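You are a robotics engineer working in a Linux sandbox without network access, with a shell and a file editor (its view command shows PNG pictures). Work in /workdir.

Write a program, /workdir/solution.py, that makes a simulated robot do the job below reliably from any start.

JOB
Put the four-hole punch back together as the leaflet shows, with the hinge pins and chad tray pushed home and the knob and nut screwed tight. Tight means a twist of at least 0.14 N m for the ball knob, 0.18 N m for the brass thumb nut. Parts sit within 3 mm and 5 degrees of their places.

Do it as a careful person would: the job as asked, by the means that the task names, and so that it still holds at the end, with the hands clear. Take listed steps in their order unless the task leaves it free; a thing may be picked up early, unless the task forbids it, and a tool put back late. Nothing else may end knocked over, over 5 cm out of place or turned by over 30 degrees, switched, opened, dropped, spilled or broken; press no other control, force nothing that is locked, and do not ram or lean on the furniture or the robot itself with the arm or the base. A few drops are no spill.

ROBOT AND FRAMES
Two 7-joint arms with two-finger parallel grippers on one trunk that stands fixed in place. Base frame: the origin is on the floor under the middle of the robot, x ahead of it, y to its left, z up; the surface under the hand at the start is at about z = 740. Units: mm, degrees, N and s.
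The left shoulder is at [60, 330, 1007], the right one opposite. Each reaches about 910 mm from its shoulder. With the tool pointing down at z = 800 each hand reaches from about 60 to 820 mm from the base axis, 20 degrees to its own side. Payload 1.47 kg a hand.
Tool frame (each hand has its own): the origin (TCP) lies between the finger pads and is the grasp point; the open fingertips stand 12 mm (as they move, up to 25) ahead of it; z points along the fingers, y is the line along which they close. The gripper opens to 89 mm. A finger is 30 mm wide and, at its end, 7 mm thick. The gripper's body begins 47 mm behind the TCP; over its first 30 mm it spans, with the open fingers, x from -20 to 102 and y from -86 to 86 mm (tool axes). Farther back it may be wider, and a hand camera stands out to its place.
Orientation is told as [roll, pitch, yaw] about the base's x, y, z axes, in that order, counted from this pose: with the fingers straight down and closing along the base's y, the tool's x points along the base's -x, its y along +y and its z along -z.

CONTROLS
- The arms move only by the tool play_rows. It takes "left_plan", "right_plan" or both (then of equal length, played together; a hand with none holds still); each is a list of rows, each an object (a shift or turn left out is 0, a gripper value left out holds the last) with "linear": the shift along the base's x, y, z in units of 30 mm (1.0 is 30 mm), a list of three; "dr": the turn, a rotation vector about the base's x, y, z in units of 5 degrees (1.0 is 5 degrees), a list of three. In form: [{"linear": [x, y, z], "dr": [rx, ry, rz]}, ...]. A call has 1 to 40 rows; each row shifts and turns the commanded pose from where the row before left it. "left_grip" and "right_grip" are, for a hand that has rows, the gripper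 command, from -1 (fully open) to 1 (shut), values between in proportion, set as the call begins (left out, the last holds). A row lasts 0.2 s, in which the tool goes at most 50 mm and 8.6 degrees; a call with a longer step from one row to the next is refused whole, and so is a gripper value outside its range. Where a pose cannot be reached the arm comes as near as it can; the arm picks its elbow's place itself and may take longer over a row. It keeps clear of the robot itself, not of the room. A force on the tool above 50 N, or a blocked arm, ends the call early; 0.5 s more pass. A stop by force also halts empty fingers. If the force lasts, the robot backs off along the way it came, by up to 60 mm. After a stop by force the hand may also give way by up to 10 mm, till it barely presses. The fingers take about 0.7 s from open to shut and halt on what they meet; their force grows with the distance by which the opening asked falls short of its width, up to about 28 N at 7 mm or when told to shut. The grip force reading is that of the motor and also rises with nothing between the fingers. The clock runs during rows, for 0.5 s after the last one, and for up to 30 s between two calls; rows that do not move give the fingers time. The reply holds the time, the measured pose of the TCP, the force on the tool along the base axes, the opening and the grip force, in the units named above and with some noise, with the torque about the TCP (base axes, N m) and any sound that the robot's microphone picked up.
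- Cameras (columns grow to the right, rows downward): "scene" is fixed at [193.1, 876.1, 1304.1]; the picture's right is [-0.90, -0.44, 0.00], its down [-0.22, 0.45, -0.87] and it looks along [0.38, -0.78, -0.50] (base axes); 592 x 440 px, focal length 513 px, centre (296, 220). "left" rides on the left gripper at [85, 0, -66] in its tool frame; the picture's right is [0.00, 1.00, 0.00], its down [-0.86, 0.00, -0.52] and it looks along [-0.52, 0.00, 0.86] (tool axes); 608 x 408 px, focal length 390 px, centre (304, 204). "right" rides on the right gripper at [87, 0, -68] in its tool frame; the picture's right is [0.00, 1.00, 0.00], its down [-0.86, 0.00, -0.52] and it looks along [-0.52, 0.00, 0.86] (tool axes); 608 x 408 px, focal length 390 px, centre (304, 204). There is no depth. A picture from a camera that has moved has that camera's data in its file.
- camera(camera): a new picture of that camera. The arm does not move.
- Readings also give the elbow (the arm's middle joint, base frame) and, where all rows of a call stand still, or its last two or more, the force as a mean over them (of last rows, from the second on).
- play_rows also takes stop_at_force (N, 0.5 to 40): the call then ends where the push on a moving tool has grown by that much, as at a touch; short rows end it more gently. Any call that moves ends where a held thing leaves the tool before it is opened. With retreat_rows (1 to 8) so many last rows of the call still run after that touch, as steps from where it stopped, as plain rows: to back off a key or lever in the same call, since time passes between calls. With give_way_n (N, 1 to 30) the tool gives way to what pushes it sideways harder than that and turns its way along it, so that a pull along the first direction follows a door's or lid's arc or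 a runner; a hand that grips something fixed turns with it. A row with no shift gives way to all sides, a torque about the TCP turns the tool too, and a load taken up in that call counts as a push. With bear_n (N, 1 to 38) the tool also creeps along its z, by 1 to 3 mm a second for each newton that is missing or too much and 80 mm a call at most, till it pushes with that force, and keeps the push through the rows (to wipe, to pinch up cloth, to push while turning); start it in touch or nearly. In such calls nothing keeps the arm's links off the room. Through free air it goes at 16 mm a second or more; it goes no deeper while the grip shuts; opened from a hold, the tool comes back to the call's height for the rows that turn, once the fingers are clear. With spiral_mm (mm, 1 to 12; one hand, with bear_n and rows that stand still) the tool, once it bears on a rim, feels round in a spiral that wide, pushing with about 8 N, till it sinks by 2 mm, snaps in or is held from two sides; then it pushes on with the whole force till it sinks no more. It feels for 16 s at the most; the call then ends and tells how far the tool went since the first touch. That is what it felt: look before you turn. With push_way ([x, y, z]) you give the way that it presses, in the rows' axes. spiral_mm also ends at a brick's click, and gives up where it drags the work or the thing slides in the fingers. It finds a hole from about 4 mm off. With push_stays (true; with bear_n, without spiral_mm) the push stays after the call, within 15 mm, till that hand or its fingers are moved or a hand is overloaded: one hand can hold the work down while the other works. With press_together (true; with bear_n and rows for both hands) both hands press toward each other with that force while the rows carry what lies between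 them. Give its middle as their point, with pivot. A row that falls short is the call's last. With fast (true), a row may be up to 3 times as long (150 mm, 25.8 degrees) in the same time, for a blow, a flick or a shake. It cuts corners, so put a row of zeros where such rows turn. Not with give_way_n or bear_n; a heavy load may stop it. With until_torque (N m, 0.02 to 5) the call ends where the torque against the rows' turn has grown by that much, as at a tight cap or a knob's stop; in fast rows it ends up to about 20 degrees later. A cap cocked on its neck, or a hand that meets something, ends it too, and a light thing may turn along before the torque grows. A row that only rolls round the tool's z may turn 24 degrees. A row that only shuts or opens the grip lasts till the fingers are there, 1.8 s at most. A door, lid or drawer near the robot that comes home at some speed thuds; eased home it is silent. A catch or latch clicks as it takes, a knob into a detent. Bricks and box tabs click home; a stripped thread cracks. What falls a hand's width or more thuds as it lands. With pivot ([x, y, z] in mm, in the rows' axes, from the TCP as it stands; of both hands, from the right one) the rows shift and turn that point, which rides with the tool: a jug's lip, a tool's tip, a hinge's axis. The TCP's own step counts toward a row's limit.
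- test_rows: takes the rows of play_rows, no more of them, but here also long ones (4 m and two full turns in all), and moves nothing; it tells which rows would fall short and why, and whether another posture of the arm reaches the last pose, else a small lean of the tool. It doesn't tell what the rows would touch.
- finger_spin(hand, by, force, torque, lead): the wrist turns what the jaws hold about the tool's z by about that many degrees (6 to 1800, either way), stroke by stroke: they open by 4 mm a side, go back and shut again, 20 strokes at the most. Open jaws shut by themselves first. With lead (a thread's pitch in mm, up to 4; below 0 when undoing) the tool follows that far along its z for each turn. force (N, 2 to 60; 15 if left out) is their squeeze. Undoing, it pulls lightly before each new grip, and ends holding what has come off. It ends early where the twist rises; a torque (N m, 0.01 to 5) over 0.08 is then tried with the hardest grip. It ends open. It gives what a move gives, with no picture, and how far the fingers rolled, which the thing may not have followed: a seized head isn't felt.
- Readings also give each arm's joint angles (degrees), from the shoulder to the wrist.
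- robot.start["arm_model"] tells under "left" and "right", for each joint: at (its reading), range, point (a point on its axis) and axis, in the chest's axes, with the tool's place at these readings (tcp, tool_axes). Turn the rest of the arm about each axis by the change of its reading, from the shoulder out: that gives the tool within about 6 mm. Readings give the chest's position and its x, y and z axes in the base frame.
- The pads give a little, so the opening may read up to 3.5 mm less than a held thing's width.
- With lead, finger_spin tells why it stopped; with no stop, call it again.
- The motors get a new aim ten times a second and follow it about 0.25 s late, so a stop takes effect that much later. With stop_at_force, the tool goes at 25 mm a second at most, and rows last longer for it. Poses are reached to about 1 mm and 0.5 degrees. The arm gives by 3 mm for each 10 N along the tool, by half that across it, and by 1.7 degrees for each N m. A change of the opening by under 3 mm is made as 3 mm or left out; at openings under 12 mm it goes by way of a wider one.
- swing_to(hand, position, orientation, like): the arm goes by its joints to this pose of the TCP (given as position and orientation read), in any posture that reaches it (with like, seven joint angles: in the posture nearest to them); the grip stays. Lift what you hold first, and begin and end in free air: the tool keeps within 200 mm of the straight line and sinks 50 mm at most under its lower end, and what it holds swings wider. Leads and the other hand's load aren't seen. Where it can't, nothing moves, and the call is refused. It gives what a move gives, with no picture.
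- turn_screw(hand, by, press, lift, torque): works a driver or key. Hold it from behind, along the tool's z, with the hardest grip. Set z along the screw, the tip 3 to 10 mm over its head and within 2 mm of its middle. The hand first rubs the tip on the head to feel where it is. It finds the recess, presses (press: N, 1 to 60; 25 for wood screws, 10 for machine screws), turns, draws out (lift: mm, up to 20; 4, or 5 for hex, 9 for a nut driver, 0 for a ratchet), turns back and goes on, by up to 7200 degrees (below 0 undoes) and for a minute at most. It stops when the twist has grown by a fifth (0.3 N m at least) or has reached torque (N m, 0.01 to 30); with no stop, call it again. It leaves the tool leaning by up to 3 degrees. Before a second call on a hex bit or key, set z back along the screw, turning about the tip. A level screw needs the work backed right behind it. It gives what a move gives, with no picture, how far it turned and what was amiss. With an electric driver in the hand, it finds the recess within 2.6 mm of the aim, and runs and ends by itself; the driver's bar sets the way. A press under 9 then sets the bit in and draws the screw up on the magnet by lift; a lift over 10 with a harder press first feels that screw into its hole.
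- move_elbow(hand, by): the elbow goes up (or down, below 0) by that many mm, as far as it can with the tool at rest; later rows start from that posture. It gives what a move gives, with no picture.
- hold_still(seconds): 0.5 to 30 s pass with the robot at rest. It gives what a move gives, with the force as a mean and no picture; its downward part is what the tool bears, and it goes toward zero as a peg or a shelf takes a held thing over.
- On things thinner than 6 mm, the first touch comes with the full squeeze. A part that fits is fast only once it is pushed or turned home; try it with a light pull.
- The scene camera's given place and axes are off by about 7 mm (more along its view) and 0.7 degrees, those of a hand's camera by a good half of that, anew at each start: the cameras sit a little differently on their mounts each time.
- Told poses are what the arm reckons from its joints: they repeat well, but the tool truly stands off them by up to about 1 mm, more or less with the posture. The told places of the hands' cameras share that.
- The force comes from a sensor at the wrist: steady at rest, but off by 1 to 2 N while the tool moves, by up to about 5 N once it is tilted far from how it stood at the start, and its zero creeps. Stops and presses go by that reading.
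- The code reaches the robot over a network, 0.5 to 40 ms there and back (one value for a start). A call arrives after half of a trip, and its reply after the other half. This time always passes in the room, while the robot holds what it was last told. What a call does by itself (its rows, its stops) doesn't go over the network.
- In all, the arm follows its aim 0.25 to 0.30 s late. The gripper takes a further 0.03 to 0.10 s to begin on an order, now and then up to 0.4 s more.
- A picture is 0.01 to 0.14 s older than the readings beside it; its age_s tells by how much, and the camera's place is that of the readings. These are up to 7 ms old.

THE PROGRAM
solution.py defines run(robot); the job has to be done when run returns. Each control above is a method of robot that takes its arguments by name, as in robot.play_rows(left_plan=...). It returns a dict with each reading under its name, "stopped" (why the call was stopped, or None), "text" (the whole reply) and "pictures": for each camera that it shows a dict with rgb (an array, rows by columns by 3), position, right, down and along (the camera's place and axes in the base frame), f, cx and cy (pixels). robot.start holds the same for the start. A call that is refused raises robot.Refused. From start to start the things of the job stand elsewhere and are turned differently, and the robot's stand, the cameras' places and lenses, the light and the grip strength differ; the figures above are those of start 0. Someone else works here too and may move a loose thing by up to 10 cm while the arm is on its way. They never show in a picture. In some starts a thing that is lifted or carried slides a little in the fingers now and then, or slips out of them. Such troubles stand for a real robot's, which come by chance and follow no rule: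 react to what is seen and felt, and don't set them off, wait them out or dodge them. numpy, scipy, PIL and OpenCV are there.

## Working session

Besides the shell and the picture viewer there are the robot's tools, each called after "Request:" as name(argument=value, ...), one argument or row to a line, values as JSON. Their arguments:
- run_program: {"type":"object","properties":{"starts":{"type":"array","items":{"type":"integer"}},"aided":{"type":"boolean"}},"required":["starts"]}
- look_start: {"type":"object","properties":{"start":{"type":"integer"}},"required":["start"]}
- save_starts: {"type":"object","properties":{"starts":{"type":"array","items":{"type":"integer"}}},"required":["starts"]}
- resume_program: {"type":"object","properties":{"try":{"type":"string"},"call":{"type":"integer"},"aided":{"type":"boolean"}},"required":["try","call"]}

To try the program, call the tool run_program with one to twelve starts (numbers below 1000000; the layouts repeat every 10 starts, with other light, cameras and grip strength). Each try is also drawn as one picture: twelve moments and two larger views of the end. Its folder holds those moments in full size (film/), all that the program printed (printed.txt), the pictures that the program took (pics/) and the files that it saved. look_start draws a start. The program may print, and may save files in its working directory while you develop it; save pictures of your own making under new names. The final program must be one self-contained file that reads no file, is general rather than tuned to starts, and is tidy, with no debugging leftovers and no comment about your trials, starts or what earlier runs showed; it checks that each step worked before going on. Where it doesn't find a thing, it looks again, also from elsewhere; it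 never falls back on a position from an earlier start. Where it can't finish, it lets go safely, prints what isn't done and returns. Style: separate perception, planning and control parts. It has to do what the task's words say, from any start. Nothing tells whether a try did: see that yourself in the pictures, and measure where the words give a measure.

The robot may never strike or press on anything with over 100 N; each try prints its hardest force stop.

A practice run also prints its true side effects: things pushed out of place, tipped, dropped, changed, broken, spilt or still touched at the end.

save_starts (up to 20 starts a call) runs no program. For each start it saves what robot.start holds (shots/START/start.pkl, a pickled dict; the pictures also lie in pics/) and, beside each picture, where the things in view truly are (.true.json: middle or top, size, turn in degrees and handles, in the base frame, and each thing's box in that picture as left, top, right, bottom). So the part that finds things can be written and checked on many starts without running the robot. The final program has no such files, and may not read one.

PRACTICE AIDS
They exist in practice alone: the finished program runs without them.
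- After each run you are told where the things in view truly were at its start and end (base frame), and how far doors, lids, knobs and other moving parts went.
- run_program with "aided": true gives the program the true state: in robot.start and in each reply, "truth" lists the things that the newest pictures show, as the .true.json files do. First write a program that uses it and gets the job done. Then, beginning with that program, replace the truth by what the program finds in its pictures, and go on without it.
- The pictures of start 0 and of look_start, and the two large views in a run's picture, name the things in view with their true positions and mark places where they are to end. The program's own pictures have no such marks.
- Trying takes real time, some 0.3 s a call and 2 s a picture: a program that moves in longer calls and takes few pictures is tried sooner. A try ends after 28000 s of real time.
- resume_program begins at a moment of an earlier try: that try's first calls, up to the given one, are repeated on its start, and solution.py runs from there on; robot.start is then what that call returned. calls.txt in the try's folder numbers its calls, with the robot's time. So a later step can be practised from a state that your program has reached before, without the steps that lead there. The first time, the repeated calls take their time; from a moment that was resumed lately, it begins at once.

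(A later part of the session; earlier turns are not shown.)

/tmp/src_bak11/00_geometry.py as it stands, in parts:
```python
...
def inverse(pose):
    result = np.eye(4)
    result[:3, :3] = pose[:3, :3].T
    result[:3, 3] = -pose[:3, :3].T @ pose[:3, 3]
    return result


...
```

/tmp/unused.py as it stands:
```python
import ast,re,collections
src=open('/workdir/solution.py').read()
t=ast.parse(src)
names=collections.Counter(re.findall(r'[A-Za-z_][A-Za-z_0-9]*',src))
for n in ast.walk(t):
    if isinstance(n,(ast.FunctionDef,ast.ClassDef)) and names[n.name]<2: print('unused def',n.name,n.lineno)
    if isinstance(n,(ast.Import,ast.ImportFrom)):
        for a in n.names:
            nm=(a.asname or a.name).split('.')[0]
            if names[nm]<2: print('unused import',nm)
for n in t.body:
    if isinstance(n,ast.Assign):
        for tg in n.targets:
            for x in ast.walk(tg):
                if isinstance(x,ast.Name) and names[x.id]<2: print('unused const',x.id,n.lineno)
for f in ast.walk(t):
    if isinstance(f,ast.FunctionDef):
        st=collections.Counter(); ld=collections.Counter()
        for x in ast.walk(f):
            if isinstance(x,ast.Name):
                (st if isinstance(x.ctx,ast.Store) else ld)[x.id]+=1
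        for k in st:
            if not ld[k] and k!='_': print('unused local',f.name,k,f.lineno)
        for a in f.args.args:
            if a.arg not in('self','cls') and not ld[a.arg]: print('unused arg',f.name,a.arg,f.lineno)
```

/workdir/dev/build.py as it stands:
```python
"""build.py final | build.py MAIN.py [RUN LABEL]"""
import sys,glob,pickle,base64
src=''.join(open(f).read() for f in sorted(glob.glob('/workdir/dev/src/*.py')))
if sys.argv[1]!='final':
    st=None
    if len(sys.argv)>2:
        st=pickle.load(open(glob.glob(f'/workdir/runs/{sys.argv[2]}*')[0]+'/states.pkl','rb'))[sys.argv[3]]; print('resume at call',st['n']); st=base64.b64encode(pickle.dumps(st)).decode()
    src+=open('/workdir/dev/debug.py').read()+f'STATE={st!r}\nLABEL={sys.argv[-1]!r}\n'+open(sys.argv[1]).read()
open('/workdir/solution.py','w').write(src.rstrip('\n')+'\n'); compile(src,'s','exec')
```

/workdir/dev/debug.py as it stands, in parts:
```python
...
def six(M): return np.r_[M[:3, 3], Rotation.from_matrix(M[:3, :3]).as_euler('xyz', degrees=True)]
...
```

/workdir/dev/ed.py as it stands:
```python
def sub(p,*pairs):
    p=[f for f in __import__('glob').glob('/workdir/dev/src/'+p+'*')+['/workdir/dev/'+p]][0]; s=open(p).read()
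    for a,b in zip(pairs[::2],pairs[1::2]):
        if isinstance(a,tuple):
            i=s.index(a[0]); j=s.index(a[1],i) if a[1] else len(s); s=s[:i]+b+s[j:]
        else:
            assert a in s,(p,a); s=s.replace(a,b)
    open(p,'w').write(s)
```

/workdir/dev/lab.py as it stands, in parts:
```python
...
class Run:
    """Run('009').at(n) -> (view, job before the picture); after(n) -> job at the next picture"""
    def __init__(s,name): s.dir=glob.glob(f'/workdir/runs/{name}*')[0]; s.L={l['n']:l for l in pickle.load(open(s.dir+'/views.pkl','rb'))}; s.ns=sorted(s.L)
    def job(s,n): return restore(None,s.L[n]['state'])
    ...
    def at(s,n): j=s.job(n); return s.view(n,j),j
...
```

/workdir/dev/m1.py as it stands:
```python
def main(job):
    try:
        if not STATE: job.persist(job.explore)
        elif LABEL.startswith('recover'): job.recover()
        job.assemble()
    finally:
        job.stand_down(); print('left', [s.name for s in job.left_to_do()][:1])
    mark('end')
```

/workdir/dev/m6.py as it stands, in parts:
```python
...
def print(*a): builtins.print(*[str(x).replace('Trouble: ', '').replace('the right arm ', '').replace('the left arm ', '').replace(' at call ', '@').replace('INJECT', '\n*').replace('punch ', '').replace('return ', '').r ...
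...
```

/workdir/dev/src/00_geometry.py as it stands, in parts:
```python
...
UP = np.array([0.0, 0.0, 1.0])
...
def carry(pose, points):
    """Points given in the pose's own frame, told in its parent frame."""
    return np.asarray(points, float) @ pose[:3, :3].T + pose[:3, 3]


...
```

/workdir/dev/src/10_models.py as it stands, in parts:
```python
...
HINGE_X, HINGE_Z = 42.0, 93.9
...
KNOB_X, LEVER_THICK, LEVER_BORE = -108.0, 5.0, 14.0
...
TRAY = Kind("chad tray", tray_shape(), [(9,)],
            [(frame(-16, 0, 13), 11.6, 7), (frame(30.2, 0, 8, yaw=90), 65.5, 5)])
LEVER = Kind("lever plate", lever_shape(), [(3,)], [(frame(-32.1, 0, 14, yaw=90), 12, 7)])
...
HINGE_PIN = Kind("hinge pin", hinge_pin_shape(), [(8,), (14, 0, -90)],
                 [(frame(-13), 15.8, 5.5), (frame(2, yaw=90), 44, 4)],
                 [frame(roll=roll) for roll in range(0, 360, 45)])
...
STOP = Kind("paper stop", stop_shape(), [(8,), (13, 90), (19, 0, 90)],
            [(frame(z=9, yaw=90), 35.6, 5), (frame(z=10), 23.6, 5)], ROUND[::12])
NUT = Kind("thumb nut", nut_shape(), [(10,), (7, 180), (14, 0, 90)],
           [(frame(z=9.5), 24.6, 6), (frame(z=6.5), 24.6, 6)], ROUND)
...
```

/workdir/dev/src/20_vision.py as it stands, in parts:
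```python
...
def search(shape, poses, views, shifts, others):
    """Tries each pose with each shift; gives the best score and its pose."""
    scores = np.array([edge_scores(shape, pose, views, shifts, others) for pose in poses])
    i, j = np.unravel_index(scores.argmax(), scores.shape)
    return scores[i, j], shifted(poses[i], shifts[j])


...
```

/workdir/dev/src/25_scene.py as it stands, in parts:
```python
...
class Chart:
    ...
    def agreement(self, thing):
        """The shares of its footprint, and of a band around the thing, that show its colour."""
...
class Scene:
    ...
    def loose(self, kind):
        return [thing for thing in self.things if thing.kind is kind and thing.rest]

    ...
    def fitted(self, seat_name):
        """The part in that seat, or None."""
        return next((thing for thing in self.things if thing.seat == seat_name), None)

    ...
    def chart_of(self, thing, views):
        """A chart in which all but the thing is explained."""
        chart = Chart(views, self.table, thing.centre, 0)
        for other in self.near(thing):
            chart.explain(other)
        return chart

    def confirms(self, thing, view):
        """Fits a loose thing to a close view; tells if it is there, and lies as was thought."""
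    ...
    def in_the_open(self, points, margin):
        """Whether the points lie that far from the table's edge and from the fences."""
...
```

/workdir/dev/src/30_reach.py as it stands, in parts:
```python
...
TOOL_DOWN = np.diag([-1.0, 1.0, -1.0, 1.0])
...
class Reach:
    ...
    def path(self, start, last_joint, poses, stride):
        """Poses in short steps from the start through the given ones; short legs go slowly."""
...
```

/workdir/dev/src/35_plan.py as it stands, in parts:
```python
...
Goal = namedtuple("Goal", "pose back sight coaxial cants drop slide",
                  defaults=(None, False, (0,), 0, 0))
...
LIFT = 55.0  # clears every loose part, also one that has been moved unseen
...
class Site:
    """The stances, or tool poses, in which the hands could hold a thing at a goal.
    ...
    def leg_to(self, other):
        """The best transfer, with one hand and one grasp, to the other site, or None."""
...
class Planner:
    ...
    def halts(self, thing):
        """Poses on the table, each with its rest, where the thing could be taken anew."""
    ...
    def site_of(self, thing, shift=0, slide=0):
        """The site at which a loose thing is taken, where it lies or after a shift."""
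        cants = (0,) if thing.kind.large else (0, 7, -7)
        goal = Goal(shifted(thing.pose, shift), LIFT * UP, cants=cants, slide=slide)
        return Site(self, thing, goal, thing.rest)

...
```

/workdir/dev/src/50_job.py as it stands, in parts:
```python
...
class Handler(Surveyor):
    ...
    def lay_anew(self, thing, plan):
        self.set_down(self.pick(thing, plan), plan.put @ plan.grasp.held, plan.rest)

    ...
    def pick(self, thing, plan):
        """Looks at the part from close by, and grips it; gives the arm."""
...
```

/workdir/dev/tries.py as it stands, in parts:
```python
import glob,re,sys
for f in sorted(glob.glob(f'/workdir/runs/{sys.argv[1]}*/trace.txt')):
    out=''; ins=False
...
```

```bash
cd /workdir/dev; cat > /tmp/e.py <<'E'
from ed import sub
sub('25','''        """Fits a loose thing to a close view; tells if it is there, and lies as was thought."""
        def reading(bonus):
''','''        """Fits a loose thing to a close view; tells if it is there, and lies as was thought."""
        def reading(bonus):
            if thing.kind.large:  # its long edges fit either way round, but its outline does not
                bonus += 2000 * np.subtract(*self.chart_of(thing, [view]).agreement(thing))
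''')
sub('35','''    def free_spots(self''','''    def under_knob(self, point):
        """Whether the knob, once it is fitted, keeps the hands from that point of the table."""
        x, y, _ = carry(inverse(self.scene.bed.pose), point)
        return np.hypot(x - HINGE_X - KNOB_X, y) < 56

    def free_spots(self''','''in_the_open(point[None], 70):''','''in_the_open(point[None], 70) and not self.under_knob(point):''',
'''    def eviction(self, thing):
''','''    def removal(self, thing):
        """The transfer of a small loose part to a free spot, or None."""
        take = self.site_of(thing)
        puts = (Site(self, thing, Goal(pose, LIFT * UP), rest) for pose, rest in self.halts(thing))
        return next(filter(None, map(take.leg_to, puts)), None)

    def eviction(self, thing):
''','''                take = self.site_of(other)
                for pose, rest in self.halts(other):
                    leg = take.leg_to(Site(self, other, Goal(pose, LIFT * UP), rest))
                    if leg:
                        return other, leg
''','''                leg = self.removal(other)
                if leg:
                    return other, leg
''')
sub('50','''        if not self.scene.fitted(seat.name):
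            if seat.kind is HINGE_PIN:
''','''        if not self.scene.fitted(seat.name):
            if seat.kind is LEVER:
                self.clear_front()
            if seat.kind is HINGE_PIN:
''','''    def install(self, seat):
''','''    def clear_front(self):
        """Moves the stop and the nut aside, if the knob would be in the way of taking them."""
        for thing in self.scene.loose(STOP) + self.scene.loose(NUT):
            plan = self.planner.under_knob(thing.centre) and self.planner.removal(thing)
            if plan:
                self.lay_anew(thing, plan)

    def install(self, seat):
''')
E
PYTHONPATH=. python /tmp/e.py; cat > /tmp/t13.py <<'E'
from lab import *
import re
R=Run('046_start188'); T=open(R.dir+'/trace.txt').read(); n=int(re.search(r'\[(\d+)\] pick lever',T)[1]); j=R.job(n); s=j.scene
for t in s.loose(STOP)+s.loose(NUT):
    t0=time.time(); p=j.planner.removal(t); print(t.kind.name,j.planner.under_knob(t.centre),p.arm.name,p.cost,six(p.pick@inverse(TOOL_DOWN)),six(p.put@inverse(TOOL_DOWN)),t.kind.rests.index(p.rest),time.time()-t0)
out=[]
for f in sorted(glob.glob('/workdir/runs/*/trace.txt')):
    r=f.split('/')[-2]
    if int(r[:3])<39 or not os.path.exists(f.replace('trace.txt','views.pkl')): continue
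    R=Run(r)
    for m in re.finditer(r'\[(\d+)\] confirms (chad|lever).* (True|False)',open(f).read()):
        v,j=R.at(int(m[1])); s=j.scene; t=s.loose(TRAY if m[2]=='chad' else LEVER)[0]
        out.append(f'{r[9:]}{m[2][0]}:{m[3][0]}{str(s.confirms(t,v))[0]}')
print(*out)
E
PYTHONPATH=$PYTHONPATH:. python /tmp/t13.py; grep -n "===== punch pin 4" -A75 ../runs/045_start178/trace.txt | grep "pick\|held\|insert\|refit\|stop_at_force': 6\|TROUBLE" | sed 's/^[0-9]*-//; s/ M \[.*//; s/play_r//; s/{.stop_at_force.: 6}//' | head -32
```

```text
paper stop False right 1.3190716180699473 [481.77  63.63 768.66   0.     0.   -33.92] [420.   -60.   768.66   0.     0.   -90.  ] 0 0.4080078601837158
thumb nut True left 0.17355440491235324 [509.42   9.73 768.78   0.     0.   -15.  ] [440.   -40.   768.78   0.     0.   -30.  ] 0 0.5027861595153809
141l:TT 141c:TT 141c:TT 143l:TT 143c:TT 143c:TT 147l:TT 147c:TT 147c:TT 150l:TT 150c:TT 150c:TT 152l:TT 152c:TT 152c:TT 154l:TT 154c:TT 154c:TT 156l:TT 156l:TT 156c:TT 156c:TT 158l:TT 158c:TT 158c:TT 159l:TT 159c:TT 159c:TT 163l:TT 163c:TT 163c:TT 163c:TT 163c:TT 167l:TT 167c:TT 167c:TT 168l:TT 168l:TT 171l:TT 180l:TT 180c:FT 180c:FF 180c:TT 180c:TT 182l:TT 182c:TT 182c:TT 184l:TT 184c:TT 184c:TT 184c:TT 187l:TT 187c:TT 187c:TT 188l:TT 188c:TT 188c:TT 188c:TT
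[341] pick punch pin [685.69 271.34 744.93] left 14.5 [ 0.   53.7  99.39] [  0.   -30.    32.33] [ 8.    0.   55.16]
[353] held [ 7.16  0.52 -0.25] [-0.    8.28  0.01] 0.35
[356] held [ 0.01  0.16 -0.04] [-0.01  0.02  0.  ] 0.32
[356] refit [ 0.17 -0.15  0.33  0.    0.    0.06] 0.56
[356] insert [573.51 142.54 823.51] [ -0.02 -38.2   32.51]
[358] 570.2  l 38  [574.1, 142.7, 843.3] [0.1, -38.5, 32.4] F [-0.7, 0.9, 0.3]
[360] 572.8  l 25  [575.2, 143.2, 843.7] [-0.1, -38.1, 32.5] F [-0.5, 1.0, 0.2]
[362] 575.5  l 26  [573.3, 141.8, 843.3] [-0.1, -38.1, 32.5] F [-0.1, 1.1, 0.7]
[366] held [ 0.01 -0.02  0.13] [-0.01  0.02  0.01] 0.31
[366] refit [-0.14  0.12 -0.06  0.    0.   -0.01] 0.54
[366] insert [573.47 142.25 823.56] [ -0.03 -38.22  32.91]
[368] 584.1  l 39  [573.8, 142.2, 843.3] [0.0, -38.3, 32.5] F [-0.5, 0.5, 0.2]
[370] 586.8  l 25  [573.1, 142.9, 843.1] [0.0, -38.4, 32.5] F [-0.3, 0.7, 0.0]
[372] 589.5  l 25  [574.8, 140.9, 843.4] [0.0, -38.4, 32.5] F [-0.5, 1.0, 0.8]
[376] held [ 0.01  0.09 -0.27] [-0.02  0.03  0.01] 0.3
[376] refit [ 0.11 -0.1  -0.05  0.    0.    0.01] 0.57
[376] insert [573.68 142.35 823.3 ] [ -0.06 -38.25  32.74]
[378] 598.0  l 39  [574.5, 144.3, 843.3] [-0.1, -38.3, 32.6] F [-0.2, 0.7, 0.4]
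[380] 600.6  l 25  [575.5, 141.8, 843.4] [-0.1, -38.2, 32.6] F [-0.1, 0.7, 0.3]
[382] 603.4  l 26  [573.7, 140.9, 843.0] [-0.1, -38.3, 32.6] F [-0.6, 1.5, 0.7]
[384] 606.2  l 25  [573.3, 141.3, 842.8] [-0.1, -38.6, 32.7] F [-0.4, 0.8, 0.0]
[386] 609.0  l 25  [572.9, 142.5, 843.0] [-0.2, -38.4, 32.9] F [-0.9, 0.6, 0.8]
[390] held [ 0.01  0.1  -0.13] [-0.03  0.02  0.02] 0.31
[390] refit [ 0.04 -0.08  0.22  0.    0.    0.01] 0.57
[390] insert [573.64 142.29 823.42] [ -0.1  -38.27  32.75]
[392] 617.5  l 39  [575.6, 143.0, 843.0] [0.0, -38.4, 32.8] F [-0.4, 0.6, 0.1]
[394] 620.2  l 25  [571.9, 141.0, 842.8] [0.0, -38.5, 32.8] F [-0.1, 1.1, 0.3]
[395] TROUBLE
[399] held [ 0.01 -0.37  0.04] [ 0.01  0.02 -0.  ] 0.43
[421] pick punch pin [400.4  -58.75 744.93] left 14.4 [-0.   53.7  90.22] [  0.   -30.    62.62] [ 8.    0.   55.16]
[434] held [-0.03  0.4   0.97] [-0.06 -0.06  0.04] 0.5
[437] held [-0.05  0.03  0.07] [-0.05 -0.06  0.03] 0.49
```

```bash
cd /workdir/dev; grep -n "===== right hinge" -A62 ../runs/045_start171/trace.txt | grep "pick\|held\|insert\|refit\|stop_at_force': 6\|TROUBLE\|short" | sed 's/^[0-9]*-//; s/ M \[.*//; s/play_r//; s/{.stop_at_force.: 6}//' | head -24
```

```text
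[407] pick hinge pin [296.45 -99.81 750.1 ] right 7.5 [  0.     0.   101.61] [ 0.    0.   88.86] [-24.     0.    19.45]
[419] held [-0.02 -0.02  0.61] [0.   0.05 0.01] 0.33
[422] held [-0.02  0.04  0.25] [-0.    0.06 -0.01] 0.34
[422] refit [ 0.65  0.65 -0.38  0.    0.   -0.11] 0.67
[422] insert [ 575.   -250.56  856.64] [-0.   -0.2  88.74]
[424] 668.4  r 28  [574.8, -275.3, 857.0] [0.0, 0.1, 88.4] F [0.5, -0.6, -0.3]
[426] 671.4  r 29  [573.7, -273.1, 858.5] [0.0, 0.1, 88.4] F [0.2, 0.2, 0.0]
[428] 674.0  r 27  [574.1, -275.0, 855.5] [0.0, 0.1, 88.4] F [0.3, -0.6, -0.6]
[432] held [-0.02 -0.01 -0.02] [-0.    0.05 -0.  ] 0.34
[432] refit [-0.07 -0.74 -0.25  0.    0.    0.01] 0.69
[432] insert [ 574.94 -251.33  856.35] [-0.   -0.26 88.76]
[434] 680.3  r 28  [574.3, -275.0, 856.2] [0.0, 0.0, 88.6] F [0.5, -0.6, -0.1]
[436] 683.3  r 28  [573.1, -274.8, 856.2] [0.1, 0.2, 88.3] F [0.3, -0.6, -0.2]
[438] 686.1  r 28  [575.2, -275.4, 856.3] [-0.2, -0.2, 88.7] F [0.6, -0.7, -1.0]
[442] held [-0.03  0.02  0.03] [-0.    0.07 -0.  ] 0.35
[442] refit [ 0.03  0.33  0.24  0.    0.   -0.01] 0.69
[442] insert [ 574.97 -251.06  856.59] [-0.01 -0.32 88.75]
[444] 695.7  r 28  [573.6, -251.3, 856.9] [-0.2, -0.1, 88.4] F [1.1, -1.4, -0.1]
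[448] shortfall right hinge pin [1.5  0.63]
[455] 719.7  l 37  [522.6, 8.5, 857.0] [0.3, -10.0, -1.3] F [-0.3, -0.2, -0.3]
[456] short lever plate -0.1
[460] pick hinge pin [333.55 -29.12 750.1 ] left 5.6 [   0.      0.   -108.89] [  0.     0.   -91.14] [-24.     0.    19.45]
```

```bash
cd /workdir/dev; python build.py final; cd ..; awk 'length>100' solution.py | head; python /tmp/unused.py; md5sum solution.py; cp solution.py /tmp/sol_v13.py
```

```text
unused def run 2696
unused local explain mask 881
unused local belongs_to_other mask 1359
10559e13a89b0be45cf0e8008ad7d745  solution.py
```

Request:
run_program(
  starts=[190,191,193,195,198],
)

```text
start 190: the program ran to its end; ended at 1014 s after 699 calls; force stops 0; side effects: none; picture: runs/047_start190/film.png
truly, at the start (base frame, mm): punch bed middle [619.0, 12.0, 792.0], turned -91.0 degrees; punch head middle [495.0, -112.0, 753.0], turned -136.0 degrees; return spring middle [655.0, 514.0, 751.0], turned 33.0 degrees; punch pin middle [853.0, 255.0, 764.0], turned -107.0 degrees; punch head middle [538.0, -408.0, 753.0], turned 96.0 degrees; return spring middle [612.0, 383.0, 751.0], turned 24.0 degrees; punch pin middle [760.0, 410.0, 764.0], turned 25.0 degrees; punch head middle [572.0, -241.0, 753.0], turned -97.0 degrees; return spring middle [427.0, 99.0, 751.0], turned -95.0 degrees; punch pin middle [611.0, 327.0, 764.0], turned 36.0 degrees; punch head middle [684.0, -309.0, 753.0], turned 123.0 degrees; return spring middle [714.0, 364.0, 751.0], turned 38.0 degrees; punch pin middle [705.0, 485.0, 764.0], turned 6.0 degrees; punch lever plate middle [456.0, 292.0, 751.0], turned -91.0 degrees; hinge pin middle [419.0, 51.0, 748.0], turned -37.0 degrees;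 hinge pin middle [359.0, -25.0, 748.0], turned -8.0 degrees
truly, at the end (base frame, mm): punch bed middle [619.0, 12.0, 792.0], turned -91.0 degrees; punch head middle [632.0, 132.0, 779.0], turned -91.0 degrees; return spring middle [613.0, -28.0, 798.0], turned -4.0 degrees; punch pin middle [853.0, 255.0, 764.0], turned -107.0 degrees; punch head middle [629.0, -28.0, 779.0], turned -91.0 degrees; return spring middle [615.0, 52.0, 798.0], turned -10.0 degrees; punch pin middle [760.0, 410.0, 764.0], turned 25.0 degrees; punch head middle [631.0, 52.0, 779.0], turned -91.0 degrees; return spring middle [420.0, -20.0, 751.0], turned 146.0 degrees; punch pin middle [611.0, 327.0, 764.0], turned 36.0 degrees; punch head middle [628.0, -108.0, 779.0], turned -90.0 degrees; return spring middle [612.0, -108.0, 798.0], turned 23.0 degrees; punch pin middle [705.0, 485.0, 764.0], turned 6.0 degrees; punch lever plate middle [456.0, 292.0, 751.0], turned -91.0 degrees; hinge pin middle [419.0, 51.0, 748.0], turned -37.0 degrees; hinge pin middle [359.0, -25.0, 748.0], turned -8.0 degrees
Trouble: the punch head does not lie as it did.
Trouble: the return spring 1 is not in its seat.
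Trouble: the return spring 2 is not in its seat.
Trouble: the return spring 3 is not in its seat.
Trouble: the left arm fell short of its aim.
Trouble: the left arm fell short of its aim.
Trouble: the return spring 3 does not go in.
Trouble: the right arm fell short of its aim.
Trouble: the right arm fell short of its aim.
Trouble: the right arm fell short of its aim.
Trouble: the right arm fell short of its aim.
Giving up: the same step failed again and again.
Not done: return spring 3, return spring 4, punch pin 1, punch pin 2, punch pin 3, punch pin 4, lever plate, right hinge pin, left hinge pin, ball knob, paper stop, thumb nut, chad tray.

start 191: the program ran to its end; ended at 1355 s after 801 calls; force stops 0; side effects: none; picture: runs/047_start191/film.png
truly, at the start (base frame, mm): punch bed middle [542.0, -76.0, 801.0], turned -91.0 degrees; punch head middle [431.0, -129.0, 762.0], turned -34.0 degrees; return spring middle [680.0, 228.0, 760.0], turned -112.0 degrees; punch pin middle [462.0, 428.0, 773.0], turned -75.0 degrees; punch head middle [353.0, -167.0, 762.0], turned 165.0 degrees; return spring middle [514.0, 313.0, 760.0], turned -92.0 degrees; punch pin middle [445.0, 1.0, 773.0], turned -131.0 degrees; punch head middle [473.0, -478.0, 762.0], turned 144.0 degrees; return spring middle [743.0, 349.0, 760.0], turned -5.0 degrees; punch pin middle [372.0, 43.0, 773.0], turned 168.0 degrees; punch head middle [564.0, -353.0, 762.0], turned -83.0 degrees; return spring middle [685.0, 294.0, 760.0], turned -140.0 degrees; punch pin middle [527.0, 167.0, 773.0], turned -122.0 degrees; punch lever plate middle [362.0, 228.0, 760.0], turned -89.0 degrees; hinge pin middle [333.0, -29.0, 757.0], turned -19.0 degrees; hinge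 pin middle [296.0, -99.0, 757.0], turned 12.0 degrees
truly, at the end (base frame, mm): punch bed middle [542.0, -76.0, 801.0], turned -91.0 degrees; punch head middle [553.0, -36.0, 788.0], turned -90.0 degrees; punch pin middle [538.0, 45.0, 803.0], turned -121.0 degrees; punch head middle [555.0, 44.0, 788.0], turned -91.0 degrees; punch pin middle [533.0, -196.0, 803.0], turned -163.0 degrees; punch head middle [550.0, -196.0, 788.0], turned -90.0 degrees; return spring middle [533.0, -196.0, 806.0], turned -41.0 degrees; punch head middle [551.0, -116.0, 788.0], turned -91.0 degrees; return spring middle [539.0, 45.0, 806.0], turned 87.0 degrees; punch lever plate middle [519.0, -75.0, 839.0], turned -91.0 degrees; hinge pin middle [581.0, 73.0, 842.0], turned 0.0 degrees; hinge pin middle [575.0, -226.0, 842.0], turned 4.0 degrees; paper stop middle [514.0, 86.0, 782.0], turned -91.0 degrees; chad tray middle [506.0, -74.0, 765.0], turned -91.0 degrees; ball knob middle [469.0, -74.0, 851.0], turned -14.0 degrees; brass thumb nut middle [514.0, 86.0, 796.0], turned 64.0 degrees
Trouble: the punch head does not lie as it did.
Trouble: the left arm stopped in row 21 (left hand): the held thing left the tool; the commanded pose is now the measured one.
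Trouble: the left arm stopped in row 14 (left hand): the held thing left the tool; the commanded pose is now the measured one.
The punch is assembled.

start 193: the program ran to its end; ended at 1283 s after 720 calls; force stops 0; side effects: none; picture: runs/047_start193/film.png
truly, at the start (base frame, mm): punch bed middle [555.0, 28.0, 801.0], turned -91.0 degrees; punch head middle [454.0, -278.0, 762.0], turned 134.0 degrees; return spring middle [521.0, 514.0, 760.0], turned -148.0 degrees; punch pin middle [681.0, 476.0, 773.0], turned -63.0 degrees; punch head middle [658.0, -275.0, 762.0], turned -32.0 degrees; return spring middle [494.0, 345.0, 760.0], turned -86.0 degrees; punch pin middle [464.0, 308.0, 773.0], turned 49.0 degrees; punch head middle [367.0, -1.0, 762.0], turned 162.0 degrees; return spring middle [704.0, 351.0, 760.0], turned 89.0 degrees; punch pin middle [729.0, 432.0, 773.0], turned 12.0 degrees; punch head middle [554.0, -382.0, 762.0], turned -58.0 degrees; return spring middle [552.0, 372.0, 760.0], turned -26.0 degrees; punch pin middle [497.0, 402.0, 773.0], turned 119.0 degrees; punch lever plate middle [343.0, 324.0, 760.0], turned -81.0 degrees; hinge pin middle [392.0, 79.0, 757.0], turned 7.0 degrees; hinge pin middle [339.0, 132.0, 757.0], turned 8.0 degrees
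truly, at the end (base frame, mm): punch bed middle [554.0, 28.0, 801.0], turned -91.0 degrees; punch head middle [565.0, 68.0, 788.0], turned -91.0 degrees; punch head middle [564.0, -12.0, 788.0], turned -91.0 degrees; punch pin middle [550.0, 148.0, 803.0], turned 34.0 degrees; punch head middle [567.0, 148.0, 788.0], turned -91.0 degrees; punch head middle [563.0, -93.0, 788.0], turned -90.0 degrees; punch pin middle [549.0, 69.0, 803.0], turned 72.0 degrees; punch lever plate middle [532.0, 29.0, 839.0], turned -91.0 degrees; hinge pin middle [593.0, 177.0, 842.0], turned -179.0 degrees; paper stop middle [526.0, 189.0, 782.0], turned 89.0 degrees; chad tray middle [518.0, 29.0, 765.0], turned -91.0 degrees; ball knob middle [481.0, 30.0, 851.0], turned -83.0 degrees; brass thumb nut middle [526.0, 189.0, 796.0], turned -92.0 degrees; grey printer plug middle [443.0, 664.0, 754.0], turned 178.0 degrees; grey printer plug middle [487.0, 663.0, 754.0], turned 178.0 degrees; pin block middle [599.0, 354.0, 762.0], turned -92.0 degrees
The punch is assembled.

start 195: the program ran to its end; ended at 1385 s after 815 calls; force stops 0; side effects: none; picture: runs/047_start195/film.png
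truly, at the start (base frame, mm): punch bed middle [520.0, 134.0, 788.0], turned -91.0 degrees; punch head middle [599.0, -111.0, 748.0], turned 97.0 degrees; return spring middle [641.0, 484.0, 746.0], turned -10.0 degrees; punch pin middle [449.0, 578.0, 759.0], turned -62.0 degrees; punch head middle [487.0, -105.0, 748.0], turned 9.0 degrees; return spring middle [662.0, 399.0, 746.0], turned 122.0 degrees; punch pin middle [441.0, 452.0, 759.0], turned -54.0 degrees; punch head middle [593.0, -281.0, 748.0], turned 13.0 degrees; return spring middle [483.0, 596.0, 746.0], turned -59.0 degrees; punch pin middle [504.0, 638.0, 759.0], turned -5.0 degrees; punch head middle [607.0, -186.0, 748.0], turned -36.0 degrees; return spring middle [228.0, 267.0, 746.0], turned -37.0 degrees; punch pin middle [599.0, 504.0, 759.0], turned -160.0 degrees; punch lever plate middle [345.0, 407.0, 747.0], turned -85.0 degrees; hinge pin middle [329.0, 79.0, 743.0], turned -20.0 degrees; hinge pin middle [273.0, 118.0, 743.0], turned 11.0 degrees
truly, at the end (base frame, mm): punch bed middle [520.0, 134.0, 788.0], turned -91.0 degrees; punch head middle [531.0, 175.0, 774.0], turned -92.0 degrees; return spring middle [419.0, 1.0, 746.0], turned 93.0 degrees; punch pin middle [515.0, 175.0, 790.0], turned -108.0 degrees; punch head middle [532.0, 254.0, 774.0], turned -92.0 degrees; punch pin middle [515.0, 255.0, 785.0], turned -64.0 degrees; punch head middle [529.0, 14.0, 774.0], turned -91.0 degrees; return spring middle [514.0, 94.0, 793.0], turned -121.0 degrees; punch pin middle [514.0, 94.0, 790.0], turned -70.0 degrees; punch head middle [530.0, 94.0, 774.0], turned -90.0 degrees; return spring middle [515.0, 175.0, 793.0], turned -38.0 degrees; punch pin middle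 [513.0, 15.0, 790.0], turned 153.0 degrees; punch lever plate middle [345.0, 407.0, 747.0], turned -85.0 degrees; hinge pin middle [329.0, 79.0, 743.0], turned -20.0 degrees; hinge pin middle [273.0, 118.0, 743.0], turned 11.0 degrees; paper stop middle [240.0, 14.0, 742.0], turned -147.0 degrees
Trouble: the left arm stopped in row 6 (left hand): the held thing left the tool; the commanded pose is now the measured one.
Trouble: the punch pin 4 is not in its seat.
Trouble: the left arm fell short of its aim.
Trouble: the left arm fell short of its aim.
Trouble: the left arm fell short of its aim.
Trouble: the left arm fell short of its aim.
Trouble: the left arm fell short of its aim.
Trouble: the left arm fell short of its aim.
Trouble: the left arm fell short of its aim.
Giving up: the same step failed again and again.
Not done: return spring 4, punch pin 4, lever plate, right hinge pin, left hinge pin, ball knob, paper stop, thumb nut, chad tray.

start 198: the program ran to its end; ended at 1376 s after 794 calls; force stops 0; side effects: none; picture: runs/047_start198/film.png
truly, at the start (base frame, mm): punch bed middle [603.0, 36.0, 802.0], turned -87.0 degrees; punch head middle [606.0, -294.0, 762.0], turned 57.0 degrees; return spring middle [382.0, 449.0, 760.0], turned -177.0 degrees; punch pin middle [608.0, 521.0, 773.0], turned -24.0 degrees; punch head middle [729.0, -274.0, 762.0], turned 116.0 degrees; return spring middle [563.0, 289.0, 760.0], turned 114.0 degrees; punch pin middle [685.0, 272.0, 754.0], turned -170.0 degrees; punch head middle [486.0, -261.0, 762.0], turned 63.0 degrees; return spring middle [693.0, 358.0, 760.0], turned 102.0 degrees; punch pin middle [609.0, 446.0, 773.0], turned -51.0 degrees; punch head middle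 [515.0, -373.0, 762.0], turned -71.0 degrees; return spring middle [548.0, 356.0, 760.0], turned -126.0 degrees; punch pin middle [535.0, 520.0, 773.0], turned -20.0 degrees; punch lever plate middle [397.0, 261.0, 761.0], turned -109.0 degrees; hinge pin middle [401.0, 23.0, 757.0], turned 32.0 degrees; hinge pin middle [469.0, -164.0, 757.0], turned 40.0 degrees
truly, at the end (base frame, mm): punch bed middle [603.0, 36.0, 802.0], turned -87.0 degrees; punch head middle [612.0, 77.0, 788.0], turned -87.0 degrees; return spring middle [591.0, 155.0, 807.0], turned 155.0 degrees; punch head middle [619.0, -83.0, 788.0], turned -87.0 degrees; punch pin middle [591.0, 155.0, 804.0], turned 133.0 degrees; punch head middle [608.0, 156.0, 788.0], turned -87.0 degrees; punch head middle [615.0, -3.0, 788.0], turned -87.0 degrees; return spring middle [595.0, 75.0, 807.0], turned -153.0 degrees; punch pin middle [595.0, 76.0, 804.0], turned -78.0 degrees; punch lever plate middle [580.0, 35.0, 839.0], turned -87.0 degrees; hinge pin middle [632.0, 187.0, 842.0], turned 4.0 degrees; paper stop middle [565.0, 196.0, 782.0], turned -88.0 degrees; chad tray middle [566.0, 35.0, 765.0], turned -87.0 degrees; ball knob middle [530.0, 33.0, 851.0], turned 18.0 degrees; brass thumb nut middle [565.0, 195.0, 797.0], turned -71.0 degrees; grey printer plug middle [443.0, 629.0, 755.0], turned -178.0 degrees
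Trouble: the punch head does not lie as it did.
The punch is assembled.
```

```bash
cd /workdir; ls runs/047_start190/pics/*.png | wc -l; ls runs/047_start190/pics/*.png | sed -n "46,141p" > /tmp/l.txt; python dev/mont.py -c 12 -s 0.2 -r -g 0.7 $(cat /tmp/l.txt); grep -n "fell short" -B14 -A3 solution.py | cut -d- -f2-; sed -n '/    def shows_fitted/,/    def survey\|    def update/p' solution.py | head -24
```

```text
157

    def lift(self):
        self.move(shifted(self.aim, 25 * UP), stride=12, rest=0)

    def note_aim(self, meant):
        """Updates the aim from where the unloaded tool has come to rest."""
        shift, turn = self.pose[:3, 3] - meant[:3, 3], turn_between(meant, self.pose)
        if np.linalg.norm(shift) > 1.8 or np.linalg.norm(turn) > 1.0:
            self.readings_of_aim = 0
        self.readings_of_aim += 1
        share = max(1 / self.readings_of_aim, 0.25)
        self.aim = shifted(meant, share * shift)
        self.aim[:3, :3] = Rotation.from_rotvec(share * turn, True).as_matrix() @ meant[:3, :3]
        if np.linalg.norm(shift) > 8 or np.linalg.norm(turn) > 5:
2089:            self.give_up("fell short of its aim", meant)

    def feel(self, goal, force, stride):
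        """Goes toward the goal till something pushes back with that force; tells if it did."""
    def shows_fitted(self, seat, view, proud, least):
        """Whether the view shows the part in its seat, standing out by about so much at most.

        A punch pin is grey on grey, so it is known by the top of its spring being hidden.
        """
        if seat.kind is not PIN:
            out, score = self.shortfall(seat, [view])
            return out < proud + 3.1 and score > least
        spring = self.fitted(seat.name.replace(PIN.name, SPRING.name))
        coils = cv2.erode(view.cover(spring.shape.solids, spring.pose), disc(2)) & view.clear
        cap = view.cover(PIN.shape.solids[1:], self.pose_of(seat))
        hidden, bare = (view.colour("yellow")[coils & part > 0] for part in (cap, 1 - cap))
        return min(hidden.size, bare.size) > 20 and bare.mean() - hidden.mean() > 0.4

    def update(self, views, centre, half_size):
```

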